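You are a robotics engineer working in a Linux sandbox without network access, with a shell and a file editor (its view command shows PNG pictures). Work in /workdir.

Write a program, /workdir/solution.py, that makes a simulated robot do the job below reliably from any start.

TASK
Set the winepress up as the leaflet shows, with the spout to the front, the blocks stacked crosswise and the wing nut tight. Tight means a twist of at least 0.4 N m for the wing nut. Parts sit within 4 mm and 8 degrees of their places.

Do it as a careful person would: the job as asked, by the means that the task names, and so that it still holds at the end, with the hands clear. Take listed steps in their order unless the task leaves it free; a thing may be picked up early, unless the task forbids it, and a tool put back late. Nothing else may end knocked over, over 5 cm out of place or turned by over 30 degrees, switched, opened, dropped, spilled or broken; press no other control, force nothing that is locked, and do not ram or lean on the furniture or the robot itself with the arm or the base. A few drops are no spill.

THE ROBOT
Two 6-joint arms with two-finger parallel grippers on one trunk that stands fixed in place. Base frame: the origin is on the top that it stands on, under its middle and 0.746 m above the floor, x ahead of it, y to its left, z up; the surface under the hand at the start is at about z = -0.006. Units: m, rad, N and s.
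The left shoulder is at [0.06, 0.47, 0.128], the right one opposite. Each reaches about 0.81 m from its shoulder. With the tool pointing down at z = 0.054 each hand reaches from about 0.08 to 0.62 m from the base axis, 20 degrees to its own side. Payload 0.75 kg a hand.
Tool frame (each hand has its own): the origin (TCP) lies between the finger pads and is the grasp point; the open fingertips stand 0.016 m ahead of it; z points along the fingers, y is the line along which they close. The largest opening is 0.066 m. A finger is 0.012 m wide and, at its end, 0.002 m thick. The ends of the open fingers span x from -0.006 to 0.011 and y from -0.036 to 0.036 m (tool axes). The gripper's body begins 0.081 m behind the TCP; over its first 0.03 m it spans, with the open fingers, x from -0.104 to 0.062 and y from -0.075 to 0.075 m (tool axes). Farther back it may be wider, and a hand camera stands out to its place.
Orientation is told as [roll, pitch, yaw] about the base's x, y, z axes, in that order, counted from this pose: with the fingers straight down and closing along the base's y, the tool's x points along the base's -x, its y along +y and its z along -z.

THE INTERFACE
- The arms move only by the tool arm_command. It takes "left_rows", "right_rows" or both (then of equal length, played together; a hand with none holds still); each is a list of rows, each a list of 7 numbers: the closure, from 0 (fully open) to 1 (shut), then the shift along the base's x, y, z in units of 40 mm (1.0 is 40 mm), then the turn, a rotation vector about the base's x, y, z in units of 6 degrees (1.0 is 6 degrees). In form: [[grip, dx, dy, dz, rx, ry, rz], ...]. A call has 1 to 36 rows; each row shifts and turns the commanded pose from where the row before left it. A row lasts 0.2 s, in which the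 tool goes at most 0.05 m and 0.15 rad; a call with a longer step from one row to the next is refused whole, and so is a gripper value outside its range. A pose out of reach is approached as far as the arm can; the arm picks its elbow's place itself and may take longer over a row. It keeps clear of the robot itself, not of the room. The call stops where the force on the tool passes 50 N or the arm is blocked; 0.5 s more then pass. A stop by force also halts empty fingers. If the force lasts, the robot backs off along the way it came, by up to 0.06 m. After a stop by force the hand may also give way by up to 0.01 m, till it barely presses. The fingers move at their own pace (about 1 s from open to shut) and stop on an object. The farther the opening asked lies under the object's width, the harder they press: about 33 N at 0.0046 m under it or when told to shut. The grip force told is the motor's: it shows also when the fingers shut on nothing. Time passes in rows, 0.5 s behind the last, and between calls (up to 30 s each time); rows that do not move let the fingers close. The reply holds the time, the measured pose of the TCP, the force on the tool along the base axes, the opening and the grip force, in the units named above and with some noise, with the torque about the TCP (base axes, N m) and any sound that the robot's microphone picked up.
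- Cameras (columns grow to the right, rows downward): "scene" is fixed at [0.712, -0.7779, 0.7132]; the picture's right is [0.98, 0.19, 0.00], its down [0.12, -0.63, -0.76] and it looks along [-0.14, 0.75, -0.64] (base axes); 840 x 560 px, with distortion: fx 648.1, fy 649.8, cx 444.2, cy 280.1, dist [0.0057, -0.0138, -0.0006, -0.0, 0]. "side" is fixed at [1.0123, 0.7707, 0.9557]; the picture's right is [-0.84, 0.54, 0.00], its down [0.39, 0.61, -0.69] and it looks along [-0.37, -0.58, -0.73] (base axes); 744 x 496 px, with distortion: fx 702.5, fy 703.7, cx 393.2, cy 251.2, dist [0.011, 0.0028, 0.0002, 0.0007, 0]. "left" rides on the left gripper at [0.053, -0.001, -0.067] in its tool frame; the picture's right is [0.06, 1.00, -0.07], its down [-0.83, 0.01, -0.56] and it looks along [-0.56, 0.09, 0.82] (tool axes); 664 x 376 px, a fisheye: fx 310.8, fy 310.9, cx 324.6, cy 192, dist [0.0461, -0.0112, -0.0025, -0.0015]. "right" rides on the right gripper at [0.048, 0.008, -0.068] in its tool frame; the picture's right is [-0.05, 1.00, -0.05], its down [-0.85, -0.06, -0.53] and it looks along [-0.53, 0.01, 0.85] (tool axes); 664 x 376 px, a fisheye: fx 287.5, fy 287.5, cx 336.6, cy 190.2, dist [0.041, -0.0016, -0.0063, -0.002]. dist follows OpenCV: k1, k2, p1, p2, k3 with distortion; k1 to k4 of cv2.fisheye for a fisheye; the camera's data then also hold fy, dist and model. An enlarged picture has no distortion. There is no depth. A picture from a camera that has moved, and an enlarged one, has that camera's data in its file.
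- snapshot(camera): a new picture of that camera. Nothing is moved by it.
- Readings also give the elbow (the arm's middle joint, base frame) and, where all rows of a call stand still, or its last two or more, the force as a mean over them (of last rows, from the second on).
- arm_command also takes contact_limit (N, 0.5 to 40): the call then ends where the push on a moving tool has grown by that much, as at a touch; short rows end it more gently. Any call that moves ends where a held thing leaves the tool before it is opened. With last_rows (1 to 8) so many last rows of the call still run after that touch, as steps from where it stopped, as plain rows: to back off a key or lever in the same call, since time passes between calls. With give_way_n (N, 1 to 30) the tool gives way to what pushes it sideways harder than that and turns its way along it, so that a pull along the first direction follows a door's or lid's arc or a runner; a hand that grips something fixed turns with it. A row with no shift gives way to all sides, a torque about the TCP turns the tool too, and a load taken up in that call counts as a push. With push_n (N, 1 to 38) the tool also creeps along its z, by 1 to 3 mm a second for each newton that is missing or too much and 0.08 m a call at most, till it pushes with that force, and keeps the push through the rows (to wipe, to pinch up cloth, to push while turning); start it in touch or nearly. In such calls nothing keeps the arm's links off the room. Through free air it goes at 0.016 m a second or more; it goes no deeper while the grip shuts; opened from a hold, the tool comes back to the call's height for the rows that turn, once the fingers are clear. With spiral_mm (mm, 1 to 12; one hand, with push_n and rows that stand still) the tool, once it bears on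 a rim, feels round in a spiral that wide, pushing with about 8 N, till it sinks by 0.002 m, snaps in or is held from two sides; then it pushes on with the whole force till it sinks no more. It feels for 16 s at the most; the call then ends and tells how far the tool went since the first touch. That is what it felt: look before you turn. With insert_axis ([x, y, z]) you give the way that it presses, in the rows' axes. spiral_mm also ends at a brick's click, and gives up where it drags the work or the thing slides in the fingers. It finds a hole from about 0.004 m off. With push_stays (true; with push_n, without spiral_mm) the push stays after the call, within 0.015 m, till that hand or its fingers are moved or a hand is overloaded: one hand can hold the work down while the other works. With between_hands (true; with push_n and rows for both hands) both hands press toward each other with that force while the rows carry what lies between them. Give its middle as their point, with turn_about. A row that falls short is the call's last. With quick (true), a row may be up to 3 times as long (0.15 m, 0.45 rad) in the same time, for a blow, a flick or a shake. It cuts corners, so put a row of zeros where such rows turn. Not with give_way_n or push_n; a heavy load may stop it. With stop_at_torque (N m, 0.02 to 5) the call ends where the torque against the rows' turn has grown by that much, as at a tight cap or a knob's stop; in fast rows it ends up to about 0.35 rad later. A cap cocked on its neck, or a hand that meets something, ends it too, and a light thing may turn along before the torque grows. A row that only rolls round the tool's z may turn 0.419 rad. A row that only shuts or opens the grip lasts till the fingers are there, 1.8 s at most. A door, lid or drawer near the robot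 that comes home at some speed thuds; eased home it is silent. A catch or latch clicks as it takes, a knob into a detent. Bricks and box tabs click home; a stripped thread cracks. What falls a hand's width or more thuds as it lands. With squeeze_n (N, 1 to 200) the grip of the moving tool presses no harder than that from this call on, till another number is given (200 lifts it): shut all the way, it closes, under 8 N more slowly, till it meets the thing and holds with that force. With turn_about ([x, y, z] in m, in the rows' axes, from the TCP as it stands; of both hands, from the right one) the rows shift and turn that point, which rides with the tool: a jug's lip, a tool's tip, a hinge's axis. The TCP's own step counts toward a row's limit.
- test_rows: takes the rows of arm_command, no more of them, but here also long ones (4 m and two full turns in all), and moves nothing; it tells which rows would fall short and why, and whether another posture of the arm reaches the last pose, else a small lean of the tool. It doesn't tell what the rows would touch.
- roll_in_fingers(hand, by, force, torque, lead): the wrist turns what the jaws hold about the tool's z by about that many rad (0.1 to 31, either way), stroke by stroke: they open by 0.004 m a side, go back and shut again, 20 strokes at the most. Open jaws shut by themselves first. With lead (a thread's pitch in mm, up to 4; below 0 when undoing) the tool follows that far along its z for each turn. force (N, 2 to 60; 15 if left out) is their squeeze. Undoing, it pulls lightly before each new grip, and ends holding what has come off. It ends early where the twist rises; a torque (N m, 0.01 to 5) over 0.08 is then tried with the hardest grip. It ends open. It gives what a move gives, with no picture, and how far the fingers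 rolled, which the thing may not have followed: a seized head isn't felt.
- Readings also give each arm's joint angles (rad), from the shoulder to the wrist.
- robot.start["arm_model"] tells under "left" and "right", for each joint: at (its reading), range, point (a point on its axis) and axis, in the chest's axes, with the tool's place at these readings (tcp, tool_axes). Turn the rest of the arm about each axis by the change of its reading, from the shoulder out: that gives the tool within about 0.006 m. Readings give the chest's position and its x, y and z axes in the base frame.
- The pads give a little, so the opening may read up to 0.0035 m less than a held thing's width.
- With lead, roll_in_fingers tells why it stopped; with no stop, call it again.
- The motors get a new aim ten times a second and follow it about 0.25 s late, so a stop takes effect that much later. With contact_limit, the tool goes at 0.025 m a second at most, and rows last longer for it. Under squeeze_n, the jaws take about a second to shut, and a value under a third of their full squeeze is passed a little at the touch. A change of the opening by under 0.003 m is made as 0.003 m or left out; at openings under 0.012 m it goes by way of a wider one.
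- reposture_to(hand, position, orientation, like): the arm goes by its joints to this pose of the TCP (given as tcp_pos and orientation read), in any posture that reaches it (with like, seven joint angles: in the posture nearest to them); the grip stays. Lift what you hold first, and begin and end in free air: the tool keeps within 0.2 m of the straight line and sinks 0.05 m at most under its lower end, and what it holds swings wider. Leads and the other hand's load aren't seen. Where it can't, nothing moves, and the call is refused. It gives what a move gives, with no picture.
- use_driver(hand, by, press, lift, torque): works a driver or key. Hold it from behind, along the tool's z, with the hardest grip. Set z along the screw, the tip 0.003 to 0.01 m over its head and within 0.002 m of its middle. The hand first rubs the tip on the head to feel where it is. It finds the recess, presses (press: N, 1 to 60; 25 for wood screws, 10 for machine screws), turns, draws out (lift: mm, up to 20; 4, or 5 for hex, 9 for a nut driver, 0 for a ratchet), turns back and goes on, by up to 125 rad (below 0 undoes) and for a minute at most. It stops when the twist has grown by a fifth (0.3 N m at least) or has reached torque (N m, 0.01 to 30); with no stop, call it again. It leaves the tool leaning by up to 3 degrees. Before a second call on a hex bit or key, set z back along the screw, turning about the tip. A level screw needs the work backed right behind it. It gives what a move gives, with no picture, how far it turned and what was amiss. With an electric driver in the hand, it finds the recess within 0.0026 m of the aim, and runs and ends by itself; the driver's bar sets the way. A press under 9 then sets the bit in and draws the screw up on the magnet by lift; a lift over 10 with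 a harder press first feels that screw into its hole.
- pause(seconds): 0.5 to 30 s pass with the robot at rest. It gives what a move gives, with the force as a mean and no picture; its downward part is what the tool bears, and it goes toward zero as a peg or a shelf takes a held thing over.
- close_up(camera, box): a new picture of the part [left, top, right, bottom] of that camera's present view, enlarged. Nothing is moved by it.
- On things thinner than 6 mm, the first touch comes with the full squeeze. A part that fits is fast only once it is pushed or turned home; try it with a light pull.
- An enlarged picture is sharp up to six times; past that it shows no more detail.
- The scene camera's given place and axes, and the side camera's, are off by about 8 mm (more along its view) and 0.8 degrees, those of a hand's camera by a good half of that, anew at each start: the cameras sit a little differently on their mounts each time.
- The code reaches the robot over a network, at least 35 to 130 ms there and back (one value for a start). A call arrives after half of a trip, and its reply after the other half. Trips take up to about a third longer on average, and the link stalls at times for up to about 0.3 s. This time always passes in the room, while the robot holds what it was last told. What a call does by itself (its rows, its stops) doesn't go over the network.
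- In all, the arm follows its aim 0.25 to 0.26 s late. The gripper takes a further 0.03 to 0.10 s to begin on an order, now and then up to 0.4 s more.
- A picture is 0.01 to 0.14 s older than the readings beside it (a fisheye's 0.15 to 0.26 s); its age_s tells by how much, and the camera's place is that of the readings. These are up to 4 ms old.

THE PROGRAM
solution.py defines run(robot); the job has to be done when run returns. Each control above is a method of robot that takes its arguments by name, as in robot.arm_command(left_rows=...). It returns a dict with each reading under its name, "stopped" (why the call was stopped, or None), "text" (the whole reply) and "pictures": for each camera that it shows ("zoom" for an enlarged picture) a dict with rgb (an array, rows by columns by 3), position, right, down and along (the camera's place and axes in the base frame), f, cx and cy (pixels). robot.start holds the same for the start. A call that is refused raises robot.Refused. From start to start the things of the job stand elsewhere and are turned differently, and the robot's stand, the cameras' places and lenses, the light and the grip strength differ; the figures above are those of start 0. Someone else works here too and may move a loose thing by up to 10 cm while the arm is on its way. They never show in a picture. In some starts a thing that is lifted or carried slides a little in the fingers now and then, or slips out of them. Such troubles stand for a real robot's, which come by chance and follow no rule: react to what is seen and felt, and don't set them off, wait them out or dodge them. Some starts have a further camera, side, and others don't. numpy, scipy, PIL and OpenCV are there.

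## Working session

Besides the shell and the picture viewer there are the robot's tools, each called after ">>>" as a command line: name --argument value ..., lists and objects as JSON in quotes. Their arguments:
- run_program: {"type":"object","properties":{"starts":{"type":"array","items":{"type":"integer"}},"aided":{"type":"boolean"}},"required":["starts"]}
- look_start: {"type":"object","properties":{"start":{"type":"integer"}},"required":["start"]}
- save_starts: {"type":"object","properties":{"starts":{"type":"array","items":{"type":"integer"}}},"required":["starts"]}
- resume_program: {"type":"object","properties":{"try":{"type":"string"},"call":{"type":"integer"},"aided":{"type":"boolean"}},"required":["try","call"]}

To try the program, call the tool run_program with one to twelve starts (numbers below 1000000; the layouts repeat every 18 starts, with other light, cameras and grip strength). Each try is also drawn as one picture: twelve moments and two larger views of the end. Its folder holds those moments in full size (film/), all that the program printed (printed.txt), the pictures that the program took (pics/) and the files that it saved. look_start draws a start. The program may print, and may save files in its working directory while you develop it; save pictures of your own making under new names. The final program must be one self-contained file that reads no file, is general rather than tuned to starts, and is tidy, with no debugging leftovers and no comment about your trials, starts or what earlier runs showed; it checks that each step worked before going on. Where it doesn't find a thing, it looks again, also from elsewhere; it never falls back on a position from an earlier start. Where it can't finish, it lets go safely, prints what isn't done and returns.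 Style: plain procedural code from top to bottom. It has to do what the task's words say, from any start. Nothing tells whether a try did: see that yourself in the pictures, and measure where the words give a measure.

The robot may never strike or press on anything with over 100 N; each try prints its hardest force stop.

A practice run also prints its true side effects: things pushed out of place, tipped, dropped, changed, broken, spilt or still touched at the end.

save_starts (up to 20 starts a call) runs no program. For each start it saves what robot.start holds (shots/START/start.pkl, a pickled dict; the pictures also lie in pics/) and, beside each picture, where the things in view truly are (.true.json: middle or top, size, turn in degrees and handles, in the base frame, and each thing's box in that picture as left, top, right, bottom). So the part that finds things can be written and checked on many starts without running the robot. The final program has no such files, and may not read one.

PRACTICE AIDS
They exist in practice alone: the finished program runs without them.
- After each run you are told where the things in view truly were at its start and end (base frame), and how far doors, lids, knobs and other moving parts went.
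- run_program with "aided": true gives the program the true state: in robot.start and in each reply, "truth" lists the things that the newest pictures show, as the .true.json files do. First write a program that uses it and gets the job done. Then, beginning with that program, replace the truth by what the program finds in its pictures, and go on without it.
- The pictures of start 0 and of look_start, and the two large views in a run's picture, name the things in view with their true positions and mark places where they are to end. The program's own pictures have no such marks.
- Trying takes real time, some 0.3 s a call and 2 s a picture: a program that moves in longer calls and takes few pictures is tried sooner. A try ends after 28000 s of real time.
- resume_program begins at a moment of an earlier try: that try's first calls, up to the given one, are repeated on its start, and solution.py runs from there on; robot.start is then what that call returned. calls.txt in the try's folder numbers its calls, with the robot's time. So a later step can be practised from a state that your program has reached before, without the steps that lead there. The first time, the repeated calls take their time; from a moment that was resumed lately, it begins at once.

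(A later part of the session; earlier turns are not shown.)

```bash
cd /workdir && export OMP_NUM_THREADS=1 OPENBLAS_NUM_THREADS=1 && cat > dev/trace.py <<'EOF'
# true places of the stack in each picture, printed where they change
exec(open('/workdir/dev/off.py').read())
d='runs/'+sys.argv[1]; c0,c1=int(sys.argv[2]),int(sys.argv[3])
restore(d[5:],'end'); s=scale(); last=None
for f in sorted(glob.glob(d+'/p[01]*.pkl')):
    c=int(f[-8:-4])
    if c0<=c<=c1:
        D=pickle.load(open(f,'rb'))
        if not D['truth'] or not any(t['name']=='winepress stand' for t in D['truth']): continue
        T=true_poses(D['truth'],s)[0]
        S=inverse(T['stand'][0])
        o=' '.join(f"{k[:2]}({(S@p)[0,3]*1e3:.0f},{(S@p)[1,3]*1e3:.0f},{(S@p)[2,3]*1e3:.0f} y{heading(S@p)/DEG:.0f})" for k,(p,t) in sorted(T.items(),key=lambda a:(round((S@a[1][0])[2,3],2),(S@a[1][0])[:2,3].sum())) if k not in('stand','board') and norm((S@p)[:2,3])<.06)
        o='st %s %.0f '%((T['stand'][0][:2,3]*1e3).round(),heading(T['stand'][0])/DEG)+o
        if o!=last: print(c,D['view']['camera'],o)
        last=o
EOF
python3 dev/trace.py 046_start1804 390 645 | cut -c1-260; sed -n '/^c394/,/^c572/p' runs/046_start1804/log.txt | grep -vE "look|travel" | cut -c1-150
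```

```text
392 left st [464.  52.] 86 pa(1,-1,34 y0) ba(0,1,37 y180) mo(-1,-1,93 y0) mo(0,-1,93 y180) bl(1,-22,122 y-179) bl(-0,21,122 y1)
406 left st [464.  52.] 86 pa(1,-1,34 y0) ba(0,1,37 y180) mo(0,-1,93 y180) mo(0,-1,93 y0) bl(1,-22,122 y-179) bl(-0,21,122 y1)
408 left st [464.  52.] 86 pa(1,-1,34 y0) ba(0,1,37 y180) mo(0,-1,93 y180) mo(0,-1,93 y0) bl(1,-22,122 y-179) bl(-0,21,122 y1) bl(32,-2,169 y-89)
413 left st [464.  52.] 86 pa(1,-1,34 y0) ba(0,1,37 y180) mo(0,-1,93 y180) mo(0,-1,93 y0) bl(1,-22,122 y-179) bl(-0,21,122 y1) bl(21,0,151 y-89)
417 left st [464.  52.] 86 pa(1,-1,34 y0) ba(0,1,37 y180) mo(0,-1,93 y180) mo(0,-1,93 y0) bl(1,-22,122 y-179) bl(-0,21,122 y1) bl(22,0,142 y-89)
423 left st [464.  52.] 86 pa(1,-1,34 y0) ba(0,1,37 y180) mo(0,-1,93 y180) mo(0,-1,93 y0) bl(1,-22,122 y-179) bl(-0,21,122 y1) bl(22,-1,141 y-88)
442 left st [464.  52.] 86 pa(1,-1,34 y0) ba(0,1,37 y180) mo(0,-1,93 y180) mo(0,-1,93 y0) bl(1,-22,122 y-179) bl(-0,21,122 y1) bl(22,-1,141 y-88) bl(-29,-4,167 y90)
448 left st [464.  52.] 86 pa(1,-1,34 y0) ba(0,1,37 y180) mo(0,-1,93 y180) mo(0,-1,93 y0) bl(1,-22,122 y-179) bl(-0,21,122 y1) bl(22,-1,141 y-88) bl(-21,0,149 y91)
454 left st [464.  52.] 86 pa(1,-1,34 y0) ba(0,1,37 y180) mo(0,-1,93 y180) mo(0,-1,93 y0) bl(1,-22,122 y-179) bl(-0,21,122 y1) bl(-21,0,141 y91) bl(22,-1,141 y-88)
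461 left st [464.  52.] 86 pa(1,-1,34 y0) ba(0,1,37 y180) mo(0,-1,93 y180) mo(0,-1,93 y0) bl(1,-22,122 y-179) bl(-0,21,122 y1) bl(-22,-1,141 y91) bl(22,-1,141 y-88)
477 left st [464.  52.] 86 pa(1,-1,34 y0) ba(0,1,37 y180) mo(0,-1,93 y180) mo(0,-1,93 y0) bl(1,-22,122 y-179) bl(-0,21,122 y1) bl(-22,-1,141 y91) bl(23,-3,168 y-88)
479 left st [464.  52.] 86 pa(1,-1,34 y0) ba(0,1,37 y180) mo(0,-1,93 y180) mo(0,-1,93 y0) bl(1,-22,122 y-179) bl(-0,21,122 y1) bl(-22,-1,141 y91) bl(29,-0,172 y-89)
484 left st [464.  52.] 86 pa(1,-1,34 y0) ba(0,1,37 y180) mo(0,-1,93 y180) mo(0,-1,93 y0) bl(1,-22,122 y-179) bl(-0,21,122 y1) bl(-22,-1,141 y91) bl(21,1,150 y-89)
488 left st [464.  52.] 86 pa(1,-1,34 y0) ba(0,1,37 y180) mo(0,-1,93 y180) mo(0,-1,93 y0) bl(1,-22,122 y-179) bl(-0,21,122 y1) bl(-22,-1,141 y91) bl(22,2,142 y-89)
497 left st [464.  52.] 86 pa(1,-1,34 y0) ba(0,1,37 y180) mo(0,-1,93 y180) mo(0,-1,93 y0) bl(1,-22,122 y-179) bl(3,20,122 y1) bl(-19,-1,141 y89) bl(21,-1,141 y-90)
511 left st [464.  52.] 86 pa(1,-1,34 y0) ba(0,1,37 y180) mo(0,-1,93 y180) mo(0,-1,93 y0) bl(1,-22,122 y-179) bl(3,20,122 y1) bl(21,-1,141 y-90) bl(-18,-3,167 y88)
513 left st [464.  52.] 86 pa(1,-1,34 y0) ba(0,1,37 y180) mo(0,-1,93 y180) mo(0,-1,93 y0) bl(1,-22,122 y-179) bl(3,20,122 y1) bl(21,-1,141 y-90) bl(-30,-0,170 y91)
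518 left st [464.  52.] 86 pa(1,-1,34 y0) ba(0,1,37 y180) mo(0,-1,93 y180) mo(0,-1,93 y0) bl(1,-22,122 y-179) bl(3,20,122 y1) bl(21,-1,141 y-90) bl(-21,-2,150 y91)
522 left st [464.  52.] 86 pa(1,-1,34 y0) ba(0,1,37 y180) mo(0,-1,93 y180) mo(0,-1,93 y0) bl(1,-22,122 y-179) bl(3,20,122 y1) bl(-21,-1,144 y91) bl(21,-1,141 y-90)
528 left st [464.  52.] 86 pa(1,-1,34 y0) ba(0,1,37 y180) mo(0,-1,93 y180) mo(0,-1,93 y0) bl(1,-22,122 y-179) bl(3,20,122 y1) bl(-21,-1,141 y91) bl(21,-1,141 y-90)
547 left st [464.  52.] 86 pa(1,-1,34 y0) ba(0,1,37 y180) mo(0,-1,93 y180) mo(0,-1,93 y0) bl(1,-22,122 y-179) bl(3,20,122 y1) bl(-21,-1,141 y91) bl(21,-1,141 y-90) pl(-1,-1,231 y-177)
554 left st [464.  52.] 86 pa(1,-1,34 y0) ba(0,1,37 y180) mo(0,-1,93 y180) mo(0,-1,93 y0) bl(1,-22,122 y-179) bl(3,20,122 y1) bl(-21,-1,141 y91) bl(21,-1,141 y-90) pl(0,-0,216 y-178)
558 left st [464.  52.] 86 pa(1,-1,34 y0) ba(0,1,37 y180) mo(0,-1,93 y180) mo(0,-1,93 y0) bl(1,-22,122 y-179) bl(3,20,122 y1) bl(-21,-1,141 y91) bl(21,-1,141 y-90) pl(1,1,199 y-177)
561 left st [464.  52.] 86 pa(1,-1,34 y0) ba(0,1,37 y180) mo(1,0,93 y180) mo(1,0,93 y0) bl(2,-21,122 y-179) bl(4,21,122 y1) bl(-18,0,141 y91) bl(23,0,141 y-90) pl(1,1,162 y-178)
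570 left st [464.  52.] 86 pa(1,-1,34 y0) ba(0,1,37 y180) mo(1,0,93 y180) mo(1,0,93 y0) bl(2,-21,122 y-179) bl(4,21,122 y1) bl(-18,0,141 y91) bl(23,-1,141 y-90) pl(1,-1,160 y-177)
591 right st [464.  52.] 86 pa(1,-1,34 y0) ba(0,1,37 y180) mo(1,0,93 y180) mo(1,0,93 y0) bl(2,-21,122 y-179) bl(4,21,122 y1) bl(-18,0,141 y91) bl(23,-1,141 y-90) pl(1,-1,160 y-177) nu(4,-2,230 y166)
598 right st [464.  52.] 86 pa(1,-1,34 y0) ba(0,1,37 y180) mo(1,0,93 y180) mo(1,0,93 y0) bl(2,-21,122 y-179) bl(4,21,122 y1) bl(-18,0,141 y91) bl(23,-1,141 y-90) pl(1,-1,160 y-177) nu(0,-0,216 y165)
602 right st [464.  52.] 86 pa(1,-1,34 y0) ba(0,1,37 y180) mo(1,0,93 y180) mo(1,0,93 y0) bl(2,-21,122 y-179) bl(4,21,122 y1) bl(-18,0,141 y91) bl(23,-1,141 y-90) pl(1,-1,160 y-177) nu(0,-0,199 y165)
608 right st [464.  52.] 86 pa(1,-1,34 y0) ba(0,1,37 y180) mo(1,0,93 y180) mo(1,0,93 y0) bl(2,-21,122 y-179) bl(4,21,122 y1) bl(-18,0,141 y91) bl(23,-1,141 y-90) pl(1,-1,160 y-177) nu(0,-0,193 y166)
641 left st [464.  52.] 86 pa(1,-1,34 y0) ba(0,1,37 y180) mo(1,-1,93 y180) mo(1,0,93 y0) bl(2,-21,122 y-179) bl(4,21,122 y1) bl(-18,0,141 y91) bl(23,-1,141 y-90) pl(1,-1,160 y-177) nu(0,-0,192 y-38)
c394 t648 TURN basket 0.0
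c394 t648 SITS True block 1 [ 0.7 -0.4 -0.1 -0.1 -0.2  0.3] | block 1 true [ -0.1  20.6 121.8] y1 t0 err [-0.5  0.1 -0. ] y0 t0
c394 t648 SITS True block 3 [ 0.4 -0.2 -0.1  0.  -0.1 -0. ] | block 3 true [  0.9 -22.4 121.8] y-179 t0 err [-0.7  0.6 -0. ] y-0 t0
c394 t648 SITS True block 1 [ 0.7 -0.4 -0.1 -0.1 -0.2  0.3] | block 1 true [ -0.1  20.6 121.8] y1 t0 err [-0.5  0.1 -0. ] y0 t0
c394 t648 STEP upper
c394 t648 PLAN 3.4 left block 2 goal
c394 t648 PICK block 2 left at [571.6 278.5   6.3] grip [-31.2   0.   11.2] tilt 27 wall 1312
c399 t664   glide left [-2.9 -1.7 -3.3 -0.   0.2  0.1]
c400 t665   glide left [ 0.3 -0.8  0.3 -0.1  0.1  0.1]
c402 t667   glide left [-2.  -0.8  2.  -0.1 -0.4 -0.4]
c403 t668   glide left [-0.8  0.1  0.7  0.1 -0.1 -0.2]
c404 t670   shut left 0.0182
c405 t672   glide left [ 2.4  0.5  0.9 -0.   0.   0.2]
c405 t672  mass 0.019
c406 t672 PLAN 0.0 left block 2 goal
c406 t672  put_on
c410 t679  line_up
c411 t682   glide left [-0.6 -0.5 -2.5  0.2  0.  -0.3]
c412 t683   glide left [ 0.3 -0.1  1.4 -0.  -0.1  0.2]
c416 t686   glide left [-0.4  0.2 -1.9 -0.   0.2  0.1]
c418 t686  sinks True 2.0
c419 t689   glide left [ 1.1  0.3  0.9 -0.1 -0.2  0.5]
c419 t689  let_go
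c422 t694   glide left [ 2.1 -2.6  1.7 -0.3 -0.4  0.2]
c425 t694 TURN basket 0.0
c425 t694 SITS True block 2 [ 1.4  0.5 -0.2 -0.5  0.1  0.5] | block 2 true [ 22.4  -0.9 140.8] y-88 t0 err [-0.3 -0.1  0.4] y-0 t0
c425 t694 SITS True block 2 [ 1.4  0.5 -0.2 -0.5  0.1  0.5] | block 2 true [ 22.4  -0.9 140.8] y-88 t0 err [-0.3 -0.1  0.4] y-0 t0
c425 t694 PLAN 1.0 left block 4 goal
c427 t698 PICK block 4 left at [554.3 312.1   6.2] grip [-21.4  -0.   11.2] tilt 52 wall 1387
c432 t710   glide left [ 0.3  0.8  2.2 -0.8 -0.4 -0.1]
c433 t712   glide left [ 0.4  1.2  1.  -0.3 -0.2  0.1]
c435 t714   glide left [-0.2  2.6  0.1  0.2  0.1  0.4]
c436 t716   glide left [ 1.1 -0.5  0.9  0.1 -0.2 -0.2]
c437 t717   shut left 0.0182
c438 t719   glide left [ 1.2 -0.8 -0.5  0.1  0.1 -0.1]
c438 t719  mass 0.019
c439 t719 PLAN 0.0 left block 4 goal
c439 t719  put_on
c444 t735  line_up
c445 t738   glide left [ 1.1  0.3 -1.2  0.  -0.2 -0. ]
c446 t739   glide left [ 1.  -0.3  2.4  0.  -0.2  0.2]
c447 t740   glide left [-0.7  0.2 -0.2  0.1 -0.1 -0. ]
c453 t744   glide left [-1.  -0.  -2.2  0.2  0.3 -0.1]
c455 t744  sinks True 2.0
c456 t746   glide left [-0.3 -0.5 -0.6 -0.2  0.1 -0. ]
c457 t748   glide left [ 0.3  0.   1.5 -0.3  0.1  0.3]
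c457 t748  let_go
c460 t753   glide left [-0.4 -0.7  0.6 -0.4 -0.6 -0.3]
c463 t753 TURN basket 0.0
c463 t753 SITS True block 4 [ 0.2 -0.2 -0.1  0.1  0.  -0.1] | block 4 true [-21.7  -1.  140.8] y91 t0 err [0.  0.4 0.5] y-0 t0
c463 t753 SITS False block 2 [ 1.6  0.5 -0.1 -0.2  0.   0.5] | block 2 true [ 22.4  -0.9 140.8] y-88 t0 err [-0.3 -0.3  0.4] y-0 t0
c463 t753 SITS True block 4 [ 0.2 -0.2 -0.1  0.1  0.  -0.1] | block 4 true [-21.7  -1.  140.8] y91 t0 err [0.  0.4 0.5] y-0 t0
c463 t753 PLAN 0.4 left block 2 goal
c465 t758 PICK block 2 left at [468.2  75.3 147.2] grip [-21.5  -0.   11.2] tilt 37 wall 1478
c470 t766   glide left [-0.7  1.1 -2.1  0.4  0.2 -0.1]
c472 t768   glide left [-2.7  1.2 -1.6 -0.1  0.1 -0. ]
c473 t770   glide left [ 0.7 -0.4  3.7  0.1 -0.2  0. ]
c474 t771   glide left [ 1.2  0.1  0.4 -0.  -0.2  0. ]
c475 t772   shut left 0.0182
c476 t775   glide left [ 1.2 -0.2  1.3 -0.2 -0.2  0.3]
c476 t775  mass 0.019
c477 t775 PLAN 2.1 left block 2 goal
c477 t775  put_on
c481 t778  line_up
c482 t781   glide left [ 2.7  1.4 -2.4  0.4  0.4  0.2]
c483 t782   glide left [-0.8 -0.2  0.2 -0.3 -0.2  0.2]
c487 t785   glide left [-1.6  0.6 -1.5 -0.1  0.1 -0.1]
c489 t785  sinks True 2.0
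c490 t788   glide left [-0.7  1.1  0.5 -0.1 -0.1  0. ]
c491 t789   glide left [-0.7  1.1  0.5 -0.1 -0.1  0. ]
c492 t790   glide left [ 0.7 -0.1  0.5  0.  -0.   0.1]
c493 t792   glide left [ 0.7 -0.3  1.2  0.3  0.2  0.3]
c493 t792  let_go
c496 t797   glide left [-0.1 -1.1  1.3 -0.2 -0.2  0.1]
c499 t797 JUMP block 1 [ 0.2  2.4 -0.   0.   0.1 -0.1]
c499 t797 JUMP block 4 [ 0.3  0.9 -0.  -0.2  0.  -1.5]
c499 t797 TURN basket 0.0
c499 t797 SITS True block 2 [ 1.4  0.  -0.2 -0.4  0.  -0.7] | block 2 true [ 21.4  -0.9 140.8] y-90 t0 err [ 0.2 -0.   0.4] y0 t0
c499 t797 SITS False block 4 [ 0.6  2.1 -0.2  0.   0.  -1.6] | block 4 true [-18.7  -0.7 140.8] y89 t0 err [-0.6 -0.1  0.4] y0 t0
c499 t797 SITS True block 2 [ 1.4  0.  -0.2 -0.4  0.  -0.7] | block 2 true [ 21.4  -0.9 140.8] y-90 t0 err [ 0.2 -0.   0.4] y0 t0
c499 t797 PLAN 0.7 left block 4 goal
c501 t803 PICK block 4 left at [465.   34.1 147.2] grip [-31.2  -0.   11.2] tilt 45 wall 1563
c506 t812   glide left [ 0.6  0.7 -0.1 -0.1  0.1 -0.4]
c508 t814   glide left [-0.3  0.9  0.1  0.3  0.2  0.2]
c509 t815   shut left 0.0182
c510 t817   glide left [ 1.8  0.6  0.1 -0.1 -0.4  0.3]
c510 t817  mass 0.019
c511 t817 PLAN 1.5 left block 4 goal
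c511 t817  put_on
c515 t821  line_up
c516 t824   glide left [ 0.5 -0.2  1.6 -0.2  0.   0.1]
c517 t825   glide left [ 0.8 -0.   0.5 -0.2 -0.   0.1]
c521 t828   glide left [-0.2  0.2  0.4  0.  -0.1  0.1]
c523 t828  sinks True 2.0
c524 t831   glide left [ 0.   0.7  0.7  0.1 -0.4  0.2]
c524 t831  let_go
c527 t836   glide left [-0.  -3.4  0.4 -0.2 -0.2 -0. ]
c530 t836 TURN basket 0.0
c530 t836 SITS True block 4 [ 0.3  0.8 -0.1  0.2 -0.   0.2] | block 4 true [-20.7  -0.9 140.8] y91 t0 err [0.1 0.3 0.5] y0 t0
c530 t836 SITS True block 2 [ 1.5  0.2 -0.2 -0.3  0.  -0.8] | block 2 true [ 21.4  -0.9 140.8] y-90 t0 err [ 0.4 -0.1  0.5] y0 t0
c530 t836 SITS True block 4 [ 0.3  0.8 -0.1  0.2 -0.   0.2] | block 4 true [-20.7  -0.9 140.8] y91 t0 err [0.1 0.3 0.5] y0 t0
c530 t836 STEP plate
c530 t836 PLAN 0.5 left plate goal
c532 t841 PICK plate left at [547.3 436.2   1.5] grip [ 0.  -0.  17.6] tilt 37 wall 1636
c537 t856   glide left [-2.4 -0.3 -2.3 -0.2  0.5  0. ]
c538 t857   glide left [ 3.4  1.7  2.6  0.1 -0.5  0. ]
c539 t859   glide left [ 0.8  1.1  0.5  0.2 -0.1 -0.1]
c541 t861   glide left [-1.6 -1.3 -1.1 -0.1  0.2  0.1]
c542 t862   glide left [-1.  -0.7 -0.7 -0.2  0.1  0.1]
c543 t864   shut left 0.0272
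c544 t866   glide left [1.9 2.7 0.8 0.1 0.  0.1]
c544 t866  mass 0.249
c545 t866 PLAN 0.5 left plate goal
c545 t866  put_on
c549 t875  line_up
c550 t878   glide left [ 0.3 -2.7 -1.   0.1  0.2 -0.2]
c551 t879   glide left [ 0.5  0.1 -5.6  0.5  0.2  0.2]
c552 t880   glide left [-0.2 -0.  -3.8  0.1  0.4  0.2]
c553 t882   glide left [ 0.2  0.4  0.5  0.2  0.  -0.2]
c557 t886   glide left [-0.8  1.3  3.4 -0.4 -0.4 -0. ]
c559 t886  sinks True 35.3
c560 t890   glide left [-1.1  1.1 -1.  -0.2 -0.2 -0.3]
c562 t890  sinks True 3.0
c563 t892   glide left [-0.8  0.  -2.4  0.3  0.7  0.4]
c564 t893   glide left [-0.5 -0.2 -1.4  0.5  0.4  0.3]
c565 t895   glide left [-0.6 -0.4 -2.2  0.   0.1  0.1]
c566 t896   glide left [ 0.1 -0.   1.8 -0.4 -0.1  0.1]
c566 t896  let_go
c569 t901   glide left [ 0.2 -1.6 -1.4  0.5 -0.4 -0. ]
```

```bash
cd /workdir && sed -n 1,110p src/f_plan.py
```

```text
# ---------------------------------------------------------------- choosing grips

WIDTHS = {"pan": [0.003], "basket": [0.004], "moon": [0.014], "block": [0.02], "plate": [0.0282], "nut": [0.03, 0.0093], "stand": [0.0116]}
SEAT = {"pan": 0.034, "basket": 0.038, "moon": 0.095, "lower": 0.125, "upper": 0.145, "plate": 0.165, "nut": 0.1975}
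TILTS = np.array([-30, -15, 0, 15, 27, 37, 45, 52, 61]) * DEG
MEETING_POINT = np.array([0.35, 0, 0.26])


def pinches(what):
    """Where a kind of thing can be pinched: (x, y, z) in mm, the azimuth along the pinched faces in degrees, and a cost."""
    around = range(0, 360, 15)
    if what == "pan":
        return [(*swept((75.5, 15.5), np.array([a * DEG]))[0], a + side, 0) for a in around if abs(a - 270) > 20 for side in (90, -90)]
    if what == "basket":
        return [(*swept((51.4, 68), np.array([a * DEG]))[0], a + side, 0) for a in around if 20 < a % 180 < 160 for side in (90, -90)]
    if what == "moon":
        return [(25, y, 24, a, (y / 35) ** 2) for y in (-22, -11, 0, 11, 22) for a in (90, -90)]
    if what == "block":
        return [(x, 0, 11.5, a, (x / 50) ** 2) for x in (-32, -22, -11, 0, 11, 22, 32) for a in (0, 180)]
    if what in ("plate", "stand"):
        return [(0, 0, 18 if what == "plate" else 50, a, 0) for a in around]
    hub = [(0, 0, 13, a + side, (a / 35) ** 2) for a in (-30, -15, 0, 15, 30) for side in (0, 180)]
    return hub + [(x, 0, 25, a, 1.5) for x in (-35, 35) for a in (0, 180)]


def grips(name, lean=0.0):
    """All grips as tool poses in the thing's axes, leaning sideways by so much, and their costs."""
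    table = np.array(pinches(kind(name)))
    pinch = frame(table[:, :3] * scale() / 1000) @ about(Z, table[:, 3] * DEG) @ about(X, lean)
    poses = pinch[:, None] @ pointing(0, TILTS) @ frame(-PAD)
    return poses.reshape(-1, 4, 4), (table[:, 4:] + ((TILTS - 0.4) / 1.0) ** 2).ravel()


def opening_for(name):
    """Wide enough to pass a thing, but for a half moon in the basket no wider than the rim allows."""
    return max(WIDTHS[kind(name)]) * scale() + (0.0075 if name in MOONS and from_spindle(name) < 0.04 else 0.012)


def holding(hand, pose):
    """The tool's pose that gives the held part this pose."""
    return pose @ inverse(state["belief"][held(hand)])


def hover_height(name, goal):
    """How far over its place, given in the stand's axes, a part is lined up."""
    if kind(name) == "moon":
        return 0.027
    return SPINDLE_TOP * scale() - goal[2, 3] + 0.007 if norm(goal[:2, 3]) < 0.008 else 0.012


def backed_off(pose):
    """From where a hand looks at its grip before it takes it, and where it goes after letting go."""
    return raised(pose, 0.025) @ frame(Z * -0.045)


def poised(pose):
    """From where a hand has its last look, just short of its grip."""
    return raised(pose, 0.016) @ frame(Z * -0.01)


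def overload(joints, mass):
    """A cost that grows as lifting this mass takes the shoulder to the end of its strength."""
    upper, fore, pose = links("left", joints)
    elbow, wrist, tcp = [norm((at - upper)[..., :2, 3]) for at in (fore, fore @ frame(X * FOREARM), pose)]
    return np.fmax((7 * elbow + 15 * wrist + (4 + 11.8 * mass) * tcp - 15) / 0.4, 0) ** 2


def strains(poses, rise, mass, spare):
    """The strain for each hand at tool poses and on the way up from them."""
    ways, result = (poses, backed_off(poses), *[raised(poses, height) for height in np.arange(rise, 0, -0.07)]), []
    for hand in HANDS:
        joints = [joints_for(hand, way) for way in ways]
        result.append(strain(np.array(joints), spare * (1 + mass)).max(0) + overload(joints[0], mass))
    return np.stack(result, -2)


def on_own_side(poses, spare):
    """For each hand, whether at these tool poses it leaves the other side of the meeting point free."""
    result = []
    for hand, side in zip(HANDS, (1, -1)):
        centres, radii = body(hand, joints_for(hand, poses), 0.04)
        result.append(np.minimum((side * centres[..., 1] - radii).min(-1), side * (poses @ frame(PAD))[..., 1, 3]) > 0.017 * spare)
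    return np.stack(result, -2)


def grip_crowding(name, pose, hand, tools, rise, tree):
    """The crowding of tool poses by the other things, on the way in and up too, and by the gripped thing at its pose."""
    ways = [tools, *np.linspace(poised(tools), backed_off(tools), 3), *[raised(tools, height) for height in np.arange(rise, 0, -0.05)]]
    ways = joints_for(hand, np.array(ways))
    by_others = np.max([crowding(hand, way, opening_for(name), tree) for way in ways], 0)
    total = by_others + 0.5 * crowding(hand, ways[0], opening_for(name), cKDTree(apply(pose, skin(name))))
    return total + np.clip(total - 1, 0, 3)


def level_poses(name, spots):
    """Upright poses of a part over each of these spots, turned every way."""
    return (frame(spots)[:, None] @ about(Z, np.arange(0, 360, 30) * DEG) @ frame(-skin(name).mean(0) * [1, 1, 0])).reshape(-1, 4, 4)


def free_poses(name, tree):
    """Poses on the board at which a part can be put down to be gripped anew."""
    grid = np.array([(x, y, 0) for x in np.linspace(-0.33, 0.33, 13) for y in (-0.11, -0.04, 0.04, 0.11)])
    spots = np.vstack([apply(place("board"), grid), [*middle_of(name)[:2], place("board")[2, 3]]])
    poses = level_poses(name, spots[over_board(spots, 0.04) & (tree.query(spots + 0.01 * Z)[0] > 0.03)])
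    return poses[np.isinf(tree.query(apply(poses, skin(name)[:150]), distance_upper_bound=0.015)[0]).all(1)]


def likeness(poses, pose):
    return np.exp(-(((poses - pose) / [0.4, 0.4, 0.4, 0.03]) ** 2).sum((-1, -2)))
```

```bash
cd /workdir && sed -n 1,150p src/g_skills.py; cat dev/off.py; cat dev/judge.py
```

```text
# ---------------------------------------------------------------- watching

JUMP = np.array([0.007] * 3 + [0.1] * 3)
FAR_JUMP = np.array([0.04] * 3 + [0.2] * 3)
FLAT = np.array([1, 1, 0, 0, 0, 1])
POOR_MATCH = 0.22


def learn(view):
    """Fits the fingers with what they hold and the things that lie about. Gives how well each one matches.

    The stand answers for all that is on it.
    """
    groups, matches = [fingers(hand) + known([held(hand)]) for hand in sorted(HANDS, key=lambda hand: hand != view["camera"])], {}
    groups.insert(int(view["camera"] in HANDS), [name for name in known(THINGS[2:]) if not carrier(name)])
    for group in filter(None, groups):
        matches.update(fit(view, group))
    if matches.keys() & stack():
        matches["stand"] = max(matches.get(name, 0) for name in stack())
    state["matches"].update(matches)
    return matches


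def views_of(name, hand, *further, radius=0.12):
    """The whole view of a hand's camera, and enlarged views of a thing from further cameras."""
    return [picture(hand), *filter(None, [picture(camera, middle_of(name), radius) for camera in further])]


def jumped(name, views, jump):
    """Where a thing is if it has jumped, as from a slip or a push, and matches clearly better there. The stand takes its load along."""
    names, calm, scores = stack() if name == "stand" else [name], saved(), []
    shown = sorted(((visible_edges(view, names)[2].sum(), view) for view in views), key=lambda pair: -pair[0])
    for spread in (0 * jump, jump * (FLAT if name == "stand" else 1)):
        loosen(names, spread, middle_of(name))
        matches = [np.mean(list(fit(view, names).values()) or 0) for _, view in shown]
        scores.append(np.average([*matches, 0], weights=[*(weight for weight, _ in shown), 10]))
        found = {part: state["belief"][part] for part in names}
        state.update(calm)
    return found if scores[1] > max(scores[0] + 0.06, GOOD_MATCH) else {}


def follow(suspects, views, jump=JUMP):
    """Learns from pictures in which these things may have jumped. Gives the best match of each one that should show."""
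    before, matches = saved(), [learn(view) for view in views]
    jumps = list(filter(None, [jumped(name, views, jump) for name in suspects]))
    if jumps:
        state.update(before)
        for found in jumps:
            state["belief"].update(found)
            loosen(list(found), JUMP / 3 * (FLAT if "stand" in found else 1))
        matches = [learn(view) for view in views]
    return {name: max(match.get(name, 0) for match in matches) for name in set().union(*matches)}


def sees(name, hand, *further, jump=JUMP):
    """Whether any of these cameras shows a thing about where it is believed."""
    views = views_of(name, hand, *further, radius=0.1 + 3 * jump[0])
    return follow([name], views, jump * (1 if carrier(name) else FLAT)).get(name, 0) >= GOOD_MATCH


def check_turn(name, views):
    """Sets the belief right if a round thing is turned otherwise than it says."""
    pose = best_turned(name, place(name), views, 0.035)
    if norm(difference(pose, place(name))) > 0.01:
        state["belief"][name] = pose
        loosen([name], [0.001, 0.001, 0, 0, 0, 0.1])
        follow([name], views)


def forget(names):
    for name in names:
        del state["belief"][name], state["matches"][name]
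    raise Trouble(f"the {kind(names[0])} is not where it was")


def check_places(hand):
    """Looks again at whatever matched poorly of late. A part that is gone is forgotten, and the press is sought nearby."""
    for name in known(THINGS[2:]):
        doubted = state["matches"].get(name, 1) < POOR_MATCH and not carrier(name) and name not in state["seats"]
        if doubted and not sees(name, hand, "scene"):
            if name == "stand":
                sees(name, other(hand), "scene", hand, jump=FAR_JUMP)
                raise Trouble("the stand is not where it was")
            forget([name])


def find_again(name, hand):
    """Makes sure from nearby that a thing and its neighbours still are where they were."""
    loosen([name], 0.001 * SLID)
    if not sees(name, hand):
        state["matches"][name] = 0
    check_places(hand)


def stand_by(hand, busy_poses, swing=0.0):
    """Parks a hand where its camera watches the stand, out of the way of these poses of the other hand."""
    centre, busy = place("stand")[:3, 3], joints_for(other(hand), np.array(busy_poses))
    azimuth = bearing(hand, centre) - swing * np.sign(SHOULDER[hand][1])
    for distance, tilt in ((0.22, 32), (0.28, 35), (0.34, 35), (0.40, 20)):
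        pose = frame(centre + 0.29 * Z) @ about(Z, azimuth) @ frame(-distance * X) @ pointing(0, tilt * DEG)
        if np.isfinite(strain(joints_for(hand, pose), 0)) and arms_apart(other(hand), busy, joints_for(hand, pose)) > 0.07:
            break
    open_to(hand, FULL_OPENING)
    if norm(difference(pose, tool(hand))) > 0.04:
        travel(hand, pose)
        learn(picture(hand))


# ---------------------------------------------------------------- handling a part

def lies_apart(name):
    """Whether a thing is neither in a hand nor on the press."""
    return not carrier(name) and from_spindle(name) > 0.07


def holds(hand, name):
    gap = reading(hand, "finger_gap")
    return gap > 0.0008 and any(abs(gap + 0.0015 - width * scale()) < 0.004 for width in WIDTHS[kind(name)])


def check_hold(hand, *cameras):
    """Makes sure that the part is still in the fingers, and looks how it sits there."""
    name = held(hand)
    if not holds(hand, name):
        raise Trouble(f"the {kind(name)} has slipped out of the fingers")
    loosen([name], [0.0007] * 3 + [0.02] * 3, apply(tool(hand), PAD))
    if not sees(name, hand, *cameras):
        loosen([name], [0.003] * 3 + [0.1] * 3, apply(tool(hand), PAD))
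        if not sees(name, hand, other(hand), "scene"):
            raise Trouble(f"the {kind(name)} does not show in the fingers")


def grasp(name, hand, grip):
    """Looks at a thing from nearby and shuts the fingers on it."""
    start = backed_off(place(name) @ grip)
    roomy = least_room(hand, joints_for(hand, start)[None], FULL_OPENING, obstacles())[0] > 0.012
    open_to(hand, FULL_OPENING if roomy else opening_for(name))
    travel(hand, start)
    find_again(name, hand)
    open_to(hand, opening_for(name))
    settle(hand, poised(place(name) @ grip), 0.002, 0.004)
    find_again(name, hand)
    settle(hand, place(name) @ grip, 0.0015)
    open_to(hand, 0)
    if not holds(hand, name):
        state["matches"][name] = 0
        if lies_apart(name):
            del state["belief"][name]
        raise Trouble(f"the fingers did not close on the {kind(name)}")

import os,sys,json,pickle,glob,time,types
os.system('python3 /workdir/build.py')
exec(compile(open('/workdir/dev/sol.py').read(),'/workdir/dev/sol.py','exec')); exec(compile(open('/workdir/dev/tools.py').read(),'/workdir/dev/tools.py','exec'))
np.set_printoptions(precision=2,suppress=True,linewidth=220)
def start_of(n):
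    st=pickle.load(open(f'/workdir/shots/{n}/start.pkl','rb')); T=[]
    for f in glob.glob(f'/workdir/shots/{n}/pics/*.true.json'):
        for t in json.load(open(f))['things']:
            if not any(t['centre']==u['centre'] for u in T): T.append(t)
    begin(types.SimpleNamespace(start=st)); return (st,*true_poses(T))
def fmt(m): return ' '.join(f"{k.replace(' ','')}:{v:.2f}" for k,v in m.items())
def restore(run,name):
    d=glob.glob(f'/workdir/runs/{run}')[0]; name=f'p{name:04d}' if isinstance(name,int) else name
    st=pickle.load(open(d+'/start.pkl','rb')); begin(types.SimpleNamespace(start=st)); D=pickle.load(open(f'{d}/{name}.pkl','rb')); state.update(D['state']); state['truth']=D['truth']
    if 'view' in D: return prepared(dict(D['view'],rgb=cv2.imread(f'{d}/{name}.png')[...,::-1].copy()),D['view']['camera'])
def drives(run):
    f=open(f'/workdir/runs/{run}/drives.pkl','rb'); L=[]
    while True:
        try: L.append(pickle.load(f))
        except EOFError: return L
def rows(run):
    f=open(f'/workdir/runs/{run}/rows.pkl','rb'); L=[]
    while True:
        try: L.append(pickle.load(f))
        except EOFError: return L
# judge.py RUNPREFIX: true errors of the parts at the end (aided runs)
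import sys,glob,pickle,re
exec(open('/workdir/dev/sol.py').read()); exec(open('/workdir/dev/tools.py').read())
_places=places
def places(step): return [[about(Z,-DEG*(step in('lower','upper')))@g for g in slot] for slot in _places(step)]   # the leaflet's own places, without the lead
def judge(things,s=None):
    T,s=true_poses(things,s); S=inverse(T['stand'][0]); o=[]; state['belief']={'size':[s]}; ok=True
    for step in SEAT:
        what='block' if step in('lower','upper') else step; mid=np.array([v[1] for v in TRUE.values() if v[0]==what][0])*s/1e3
        for slot in places(step):
            c=[(norm((apply(S@p,mid)-apply(g,mid))*[1,1,what!='nut'])*1e3,abs(wrapped(heading(S@p)-heading(g)))/DEG*(what not in('nut','plate')),t) for k,(p,t) in T.items() if kind(k)==what for g in slot]
            d,a,t=min(c,key=lambda c:c[0]+c[1]) if c else (-1,0,0); bad=d>4 or a>8 or t>8; ok&=not bad
            o.append(f"{step[:2]} {d:.1f}"+(f'/{a:.0f}' if a>1.5 else '')+(f't{t}' if t else '')+'!'*int(bad))
    return ('OK  ' if ok else 'BAD ')+' '.join(o)+(' gap %.1f'%((T['nut'][0][2,3]-T['plate'][0][2,3]-.023*s)*1e3) if 'nut' in T and 'plate' in T else '')
if __name__=='__main__':
  for d in sorted(glob.glob(f'/workdir/runs/{sys.argv[1]}*')):
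    best=[]
    for f in sorted(glob.glob(d+'/p*.pkl'))[-3:]:
        t=pickle.load(open(f,'rb'))['truth'] or []
        best+=[x for x in t if not any(x['name']==y['name'] and norm(np.subtract(x['centre'],y['centre']))<.004 for y in best)]
    print(d[14:],judge(best),open(d+'/log.txt').read().split()[-1]+'s')
```

```bash
cd /workdir && export OMP_NUM_THREADS=1 OPENBLAS_NUM_THREADS=1 && cat > tmp/t44.py <<'EOF'
# believed worst block error before the nut and at the end, against the true one at the end
exec(open('/workdir/dev/off.py').read())
import re
mid=skin('block 1').mean(0) if False else None
for d in sorted(sum([glob.glob(f'runs/{a}*') for a in sys.argv[1:]],[])):
    if not os.path.exists(d+'/step_tighten.pkl'): continue
    o=[]
    for dump in ('step_plate','step_nut','step_tighten','end'):
        restore(d[5:],dump); e=[]
        for n,(st,seat) in state['seats'].items():
            if n in BLOCKS:
                c=frame(skin(n).mean(0)); e.append(norm(difference(place(n)@c,on_stand(seat)@c)[:3])*1e3)
        o.append(' '.join('%.1f'%x for x in e))
    s=scale(); best=[]
    for f in sorted(glob.glob(d+'/p*.pkl'))[-3:]:
        t=pickle.load(open(f,'rb'))['truth'] or []
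        best+=[x for x in t if not any(x['name']==y['name'] and norm(np.subtract(x['centre'],y['centre']))<.004 for y in best)]
    T,s=true_poses(best); S=inverse(T['stand'][0]); tr=[]
    restore(d[5:],'step_nut')
    for n,(st,seat) in state['seats'].items():
        if n in BLOCKS:
            g=np.round(seat[:2,3]/.022)*.022*s
            tr.append(min(norm((S@p)[:2,3]-g)*1e3 for k,(p,_) in T.items() if kind(k)=='block'))
    print(d[5:].ljust(14),' | '.join(o),'| true',' '.join('%.1f'%x for x in tr),[state['placed'].count(n) for n in state['seats'] if n in BLOCKS])
EOF
python3 tmp/t44.py 037 038 039 043 046
```

```text
Traceback (most recent call last):
  File "/workdir/tmp/t44.py", line 9, in <module>
    restore(d[5:],dump); e=[]
    ~~~~~~~^^^^^^^^^^^^
  File "<string>", line 14, in restore
FileNotFoundError: [Errno 2] No such file or directory: '/workdir/runs/037_start30/step_plate.pkl'
```

```bash
cd /workdir && for d in runs/038* runs/039* runs/043* runs/046*; do [ -f $d/log.txt ] && echo -n "${d:5} " && grep WIND $d/log.txt | python3 -c "
import sys,re
o=[]
for l in sys.stdin:
    a=l.split(' gap ')[0].split()[4:]; g=float(l.split(' gap ')[1].split()[0]); y=re.search(r'\], (-?[\d.]+), 0\)\]',l)
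    o.append((g,int(a[-1]),max(map(int,a[:-1])),y[1] if y else '?'))
print(len(o),o[0][3] if o else '',' '.join('%.1f%s%d'%(g,'S' if s else 'f',t)+'@'+y[:-2] for g,s,t,y in o if s or t>20))
"; done
```

```text
038_start61 14 -175.0 -0.5f56@-175 -0.5S89@-175
038_start63 16 102.0 8.7f29@102 8.5S8@102 -0.6S96@96
038_start66 18 -104.0 7.9f35@-104 7.7S5@-104 0.7f24@-104 0.5S7@-104 -0.2f27@-105 -0.3S4@-105 -0.5f27@-105 -0.6S83@-105
038_start67 14 -20.0 -0.6f29@-20 -0.7S82@-21
038_start69 13 94.0 -0.5f22@93 -0.5S64@85
038_start70 15 75.0 -0.6f36@75 -0.6S92@75
039_start60 13 104.0 7.8f23@104 7.5S5@104 -0.6f41@104 -0.5S80@96
039_start62 15 100.0 2.0f34@98 1.7S3@98 -0.5S82@98
039_start64 13 98.0 4.6f24@91 4.5S5@91 -0.5f31@91 -0.4S58@83
039_start65 12 75.0 -0.4f29@75 -0.4S101@74
039_start68 14 -22.0 -0.7f33@-22 -0.7S71@-31
039_start71 14 -95.0 4.3f24@-95 4.0S1@-95 -0.5f22@-95 -0.5S82@-100
043_start72 14 -2.0 -0.4f23@-3 -0.5S64@-7
043_start73 14 96.0 -0.6f57@95 -0.6S94@93
043_start90 16 9.0 -0.4f59@8 -0.4S52@1 -0.5S75@-7
043_start91 0  
046_start1803 13 -1.0 -0.5f32@-1 -0.6S85@-4
046_start1804 15 86.0 3.3f26@81 3.2S4@81 -0.4f21@81 -0.5S83@79
046_start1805 15 91.0 -0.5f61@89 -0.5S82@87
046_start1819 24 95.0 9.8f22@95 9.4S1@95 8.2f29@91 8.0S17@91 7.3f21@91 7.0S2@91 6.6f24@89 6.6S34@89 6.4f21@89 6.1S0@89 5.8f23@88 5.6S31@88 4.2f32@87 3.9S35@87 3.3f26@86 3.0S7@86 1.7f32@85 1.6S15@85 1.0f39@85
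046_start1848 15 -107.0 -0.5f32@-107 -0.6S85@-107
046_start1923 13 93.0 -0.5f22@93 -0.5S95@93
```

```bash
cd /workdir && export OMP_NUM_THREADS=1 OPENBLAS_NUM_THREADS=1 && sed -i "s#if not os.path.exists(d+'/step_tighten.pkl'): continue#if not all(os.path.exists(d+'/step_%s.pkl'%x) for x in ('tighten','plate','nut')): continue#" tmp/t44.py && python3 tmp/t44.py 036 037 038 039 043 046
```

```text
038_start61    0.9 1.6 0.3 0.6 | 0.8 1.7 0.3 0.7 | 0.8 1.7 0.4 0.7 | 1.0 1.8 0.3 0.4 | true 1.7 0.8 1.2 0.5 [1, 1, 1, 1]
038_start63    0.5 1.2 1.1 1.6 | 0.5 1.1 1.0 1.7 | 0.4 1.2 1.0 1.8 | 0.3 1.4 1.2 1.3 | true 1.1 2.2 2.0 1.5 [1, 1, 1, 1]
038_start66    1.0 1.2 0.9 1.1 | 1.2 1.1 0.8 1.0 | 1.3 1.1 1.0 1.1 | 1.2 1.0 0.6 1.2 | true 1.5 1.0 1.1 0.6 [1, 1, 1, 1]
038_start67    1.3 0.6 0.9 0.3 | 1.5 0.5 0.9 0.3 | 1.4 0.4 0.8 0.3 | 1.4 0.7 0.7 0.9 | true 1.2 1.1 0.7 1.2 [1, 1, 1, 1]
038_start69    0.7 0.3 1.5 0.9 | 0.7 0.3 1.8 0.9 | 0.7 0.4 1.7 0.9 | 0.6 0.5 2.1 0.8 | true 1.4 1.8 1.8 2.0 [1, 1, 1, 1]
038_start70    1.5 1.0 0.9 0.7 | 1.6 1.0 0.3 0.9 | 1.6 1.0 0.3 1.0 | 2.1 0.4 0.7 1.3 | true 2.4 0.8 1.2 1.2 [2, 1, 1, 2]
039_start60    0.5 0.4 1.6 1.3 | 0.4 0.5 1.6 1.4 | 0.5 0.4 1.5 1.2 | 0.7 0.5 1.8 1.4 | true 1.3 1.1 3.0 2.3 [1, 1, 1, 1]
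039_start62    1.4 0.2 1.6 0.4 | 1.5 0.2 1.8 0.4 | 1.6 0.2 1.8 0.4 | 1.4 0.3 1.9 0.4 | true 2.0 0.6 2.0 0.6 [1, 1, 1, 1]
039_start64    1.7 1.4 1.3 0.7 | 1.8 1.6 1.4 0.8 | 1.8 1.6 1.4 0.8 | 2.5 1.9 2.3 0.9 | true 2.8 2.2 1.9 1.0 [1, 1, 1, 1]
039_start65    3.3 0.3 1.5 1.3 | 3.3 0.4 1.6 1.3 | 3.4 0.3 1.4 1.4 | 3.5 0.6 1.6 1.2 | true 3.3 0.9 0.6 1.0 [1, 2, 1, 1]
039_start68    2.5 0.3 1.0 1.0 | 2.5 0.3 1.2 0.9 | 2.6 0.3 1.1 0.9 | 2.7 0.2 1.2 0.9 | true 2.8 0.5 1.8 1.8 [1, 1, 1, 1]
039_start71    0.4 1.3 0.8 1.0 | 0.4 1.3 1.0 1.0 | 0.2 1.3 0.9 1.0 | 0.5 1.0 0.5 0.6 | true 0.9 1.0 0.9 1.3 [1, 1, 1, 1]
043_start72    0.5 0.5 0.5 0.3 | 0.6 0.5 0.5 0.3 | 0.6 0.3 0.4 0.2 | 0.4 0.2 0.4 0.3 | true 0.9 1.3 1.3 1.0 [1, 1, 1, 1]
043_start73    2.2 1.7 1.3 0.1 | 2.4 2.0 2.0 0.6 | 2.3 2.1 1.9 0.6 | 1.8 2.3 2.3 1.9 | true 1.9 2.4 2.9 2.4 [1, 1, 1, 1]
043_start90    0.7 0.4 0.4 1.0 | 0.8 0.5 0.5 1.0 | 0.9 0.4 0.6 1.3 | 1.2 0.4 1.3 1.6 | true 1.7 0.4 1.9 1.9 [1, 1, 1, 1]
046_start1803  1.1 1.7 1.0 1.0 | 1.2 1.6 1.0 0.9 | 1.0 1.6 0.8 1.0 | 1.0 1.6 0.9 1.0 | true 1.2 2.1 0.7 1.3 [1, 1, 2, 1]
046_start1804  0.7 2.9 1.5 0.9 | 0.7 3.3 1.5 1.9 | 1.0 3.7 1.4 2.7 | 1.8 1.9 3.4 | true 1.7 3.9 0.8 2.7 [2, 1, 2, 2]
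046_start1805  0.6 1.3 1.5 0.3 | 0.7 1.3 1.5 0.3 | 0.7 1.3 1.6 0.5 | 0.9 1.3 1.7 0.8 | true 1.2 1.4 1.4 1.6 [1, 1, 1, 1]
046_start1819  3.0 1.3 1.1 0.8 | 3.1 1.4 1.1 0.8 | 3.0 1.4 1.2 0.8 | 3.3 1.7 1.6 0.9 | true 3.5 2.2 2.0 1.1 [1, 1, 1, 2]
046_start1848  1.1 0.8 1.6 0.7 | 1.3 0.9 1.6 0.7 | 1.3 1.1 1.6 0.9 | 1.3 1.2 1.4 1.3 | true 2.2 1.6 1.9 1.8 [1, 2, 1, 1]
046_start1923  1.0 0.2 0.2 0.5 | 1.0 0.6 0.9 0.8 | 1.0 0.9 1.1 0.9 | 1.1 0.5 1.3 1.2 | true 0.8 1.1 1.5 1.7 [1, 1, 1, 1]
```

```bash
cd /workdir && export OMP_NUM_THREADS=1 OPENBLAS_NUM_THREADS=1 && for r in 039_start65 039_start68 046_start1819 043_start73; do a=$(grep "STEP upper" runs/$r/log.txt | head -1 | cut -d' ' -f1 | cut -c2-); b=$(grep "STEP plate" runs/$r/log.txt | head -1| cut -d' ' -f1 | cut -c2-); echo "== $r $a $b"; python3 dev/trace.py $r $((a-3)) $b | sed 's/pa(.*mo([^)]*)//' | cut -c1-200; sed -n "/STEP upper/,/STEP plate/p" runs/$r/log.txt | grep -E "PICK|let_go" | cut -c1-120; done
```

```text
== 039_start65 365 433
363 right st [434.  33.] 75  bl(0,-21,123 y-0) bl(-1,20,123 y180)
383 left st [434.  33.] 75  bl(0,-21,123 y-0) bl(-1,20,123 y180) bl(30,-3,172 y-91)
388 left st [434.  33.] 75  bl(0,-21,123 y-0) bl(-1,20,123 y180) bl(22,-0,152 y-91)
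392 left st [434.  33.] 75  bl(0,-21,123 y-0) bl(-1,20,123 y180) bl(23,0,143 y-91)
398 left st [434.  33.] 75  bl(-0,-23,123 y-1) bl(-1,19,123 y179) bl(22,-2,143 y-91)
416 left st [434.  33.] 75  bl(-0,-23,123 y-1) bl(-1,19,123 y179) bl(22,-2,143 y-91) bl(-31,-4,171 y-91)
421 left st [434.  33.] 75  bl(-0,-23,123 y-1) bl(-1,19,123 y179) bl(22,-2,143 y-91) bl(-21,-0,150 y-91)
425 left st [434.  33.] 75  bl(-0,-23,123 y-1) bl(-1,19,123 y179) bl(-21,-0,143 y-91) bl(22,-2,143 y-91)
431 left st [434.  33.] 75  bl(-0,-23,123 y-1) bl(-1,19,123 y180) bl(-21,-1,143 y-91) bl(22,-2,143 y-91)
c368 t626 PICK block 4 left at [571.9 291.5   0.5] grip [-21.7   0.   11.4] tilt 27 wall 1178
c394 t663  let_go
c402 t673 PICK block 1 left at [536.8 361.7   0.5] grip [-21.7  -0.   11.4] tilt 52 wall 1246
c427 t717  let_go
== 039_start68 291 397
289 left st [442.  36.] -22  bl(-0,-21,120 y180) bl(1,20,120 y180)
306 left st [442.  36.] -22  bl(-0,-21,120 y180) bl(1,20,120 y180) bl(-27,-1,163 y-90)
312 left st [442.  36.] -22  bl(-0,-21,120 y180) bl(1,20,120 y180) bl(-22,1,147 y-90)
316 left st [442.  36.] -22  bl(-0,-21,120 y180) bl(1,20,120 y180) bl(-20,-1,140 y-90)
322 left st [442.  36.] -22  bl(-0,-21,120 y180) bl(1,20,120 y180) bl(-20,-1,139 y-90)
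378 right st [442.  36.] -22  bl(-0,-21,120 y180) bl(1,20,120 y180) bl(-20,-1,139 y-90) bl(27,-0,180 y-90)
384 right st [442.  36.] -22  bl(-0,-21,120 y180) bl(1,20,120 y180) bl(-20,-1,139 y-90) bl(20,-0,146 y-90)
388 right st [442.  36.] -22  bl(-0,-21,120 y180) bl(1,20,120 y180) bl(-20,-1,139 y-90) bl(22,1,143 y-90)
395 right st [442.  36.] -22  bl(-0,-21,120 y179) bl(1,20,120 y180) bl(-20,-1,139 y-90) bl(20,-0,139 y-90)
c291 t484 PICK block 3 left at [548.7 316.3   6.5] grip [-21.  -0.  11.] tilt 52 wall 1039
c318 t548  let_go
c324 t553 PICK block 2 left at [527.5 374.    6.4] grip [-0. -0. 11.] tilt 0 wall 1154
c342 t616  let_go
c347 t621 PICK block 2 left at [527.2 374.8   6.4] grip [21.  0. 11.] tilt 61 wall 1244
c361 t649 PICK block 2 right at [352.1  -0.9 261.5] grip [-21.  -0.  11.] tilt 45 wall 1280
c391 t690  let_go
== 046_start1819 328 426
326 left st [467.  16.] 95  bl(1,-20,118 y-179) bl(-1,20,118 y1)
343 left st [467.  16.] 95  bl(1,-20,118 y-179) bl(-1,20,118 y1) bl(26,-1,161 y-89)
351 left st [467.  16.] 95  bl(1,-20,118 y-179) bl(-1,20,118 y1) bl(22,0,145 y-89)
355 left st [467.  16.] 95  bl(1,-20,118 y-179) bl(-1,20,118 y1) bl(21,-1,141 y-89)
361 left st [467.  16.] 95  bl(-0,-21,118 y-179) bl(-2,20,118 y1) bl(20,-1,137 y-89)
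377 left st [467.  16.] 95  bl(-0,-21,118 y-179) bl(-2,20,118 y1) bl(20,-1,137 y-89) bl(-32,-1,160 y-89)
383 left st [467.  16.] 95  bl(-0,-21,118 y-179) bl(-2,20,118 y1) bl(20,-1,137 y-89) bl(-21,-1,146 y-89)
387 left st [467.  16.] 95  bl(-0,-21,118 y-179) bl(-2,20,118 y1) bl(-21,-0,141 y-89) bl(20,-1,137 y-89)
393 left st [467.  16.] 95  bl(0,-22,118 y-179) bl(-2,18,118 y1) bl(-20,-1,137 y-90) bl(20,-3,137 y-89)
407 left st [467.  16.] 95  bl(0,-22,118 y-179) bl(-2,18,118 y1) bl(-20,-2,137 y-90) bl(19,-4,162 y-90)
409 left st [467.  16.] 95  bl(0,-22,118 y-179) bl(-2,18,118 y1) bl(-20,-2,137 y-90) bl(27,-0,169 y-89)
414 left st [467.  16.] 95  bl(0,-22,118 y-179) bl(-2,18,118 y1) bl(-20,-2,137 y-90) bl(21,-1,145 y-89)
418 left st [467.  16.] 95  bl(0,-22,118 y-179) bl(-2,18,118 y1) bl(-20,-2,137 y-90) bl(21,0,139 y-89)
424 left st [467.  16.] 95  bl(0,-22,118 y-179) bl(-2,18,118 y1) bl(-20,-2,137 y-90) bl(21,0,137 y-89)
c330 t552 PICK block 2 left at [537.3 295.3   9.6] grip [-20.7   0.   10.8] tilt 61 wall 1159
c357 t597  let_go
c363 t603 PICK block 1 left at [555.3 363.4   9.4] grip [-30.2   0.   10.8] tilt 61 wall 1247
c389 t650  let_go
c397 t660 PICK block 2 left at [466.6  33.6 146.4] grip [-30.2  -0.   10.8] tilt 52 wall 1351
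c420 t688  let_go
== 043_start73 359 425
357 left st [468.  17.] 96  bl(-0,-21,118 y180) bl(-1,20,118 y-2)
371 left st [468.  17.] 96  bl(-0,-21,118 y180) bl(-1,20,118 y-2) bl(25,-2,162 y-91)
375 left st [468.  17.] 96  bl(-0,-21,118 y180) bl(-1,20,118 y-2) bl(20,-0,145 y-90)
379 left st [468.  17.] 96  bl(-0,-21,118 y180) bl(-1,20,118 y-2) bl(19,1,139 y-90)
385 left st [468.  17.] 96  bl(-1,-22,118 y180) bl(-1,19,118 y-3) bl(19,-0,137 y-90)
403 left st [468.  17.] 96  bl(-1,-22,118 y180) bl(-1,19,118 y-3) bl(19,-0,137 y-90) bl(-31,-3,162 y-90)
411 left st [468.  17.] 96  bl(-1,-22,118 y180) bl(-1,19,118 y-3) bl(-22,0,141 y-91) bl(19,-0,137 y-90)
415 left st [468.  17.] 96  bl(-1,-22,118 y180) bl(-1,19,118 y-3) bl(-20,0,137 y-90) bl(19,-0,137 y-90)
423 left st [468.  17.] 96  bl(-1,-22,118 y180) bl(-1,19,118 y-3) bl(-21,0,137 y-90) bl(19,-0,137 y-90)
c359 t598 PICK block 1 left at [538.8 299.1   8.7] grip [-30.2  -0.   10.9] tilt 52 wall 873
c381 t634  let_go
c387 t639 PICK block 2 left at [556.5 367.4   8.3] grip [-20.8   0.   10.9] tilt 52 wall 932
c419 t692  let_go
```

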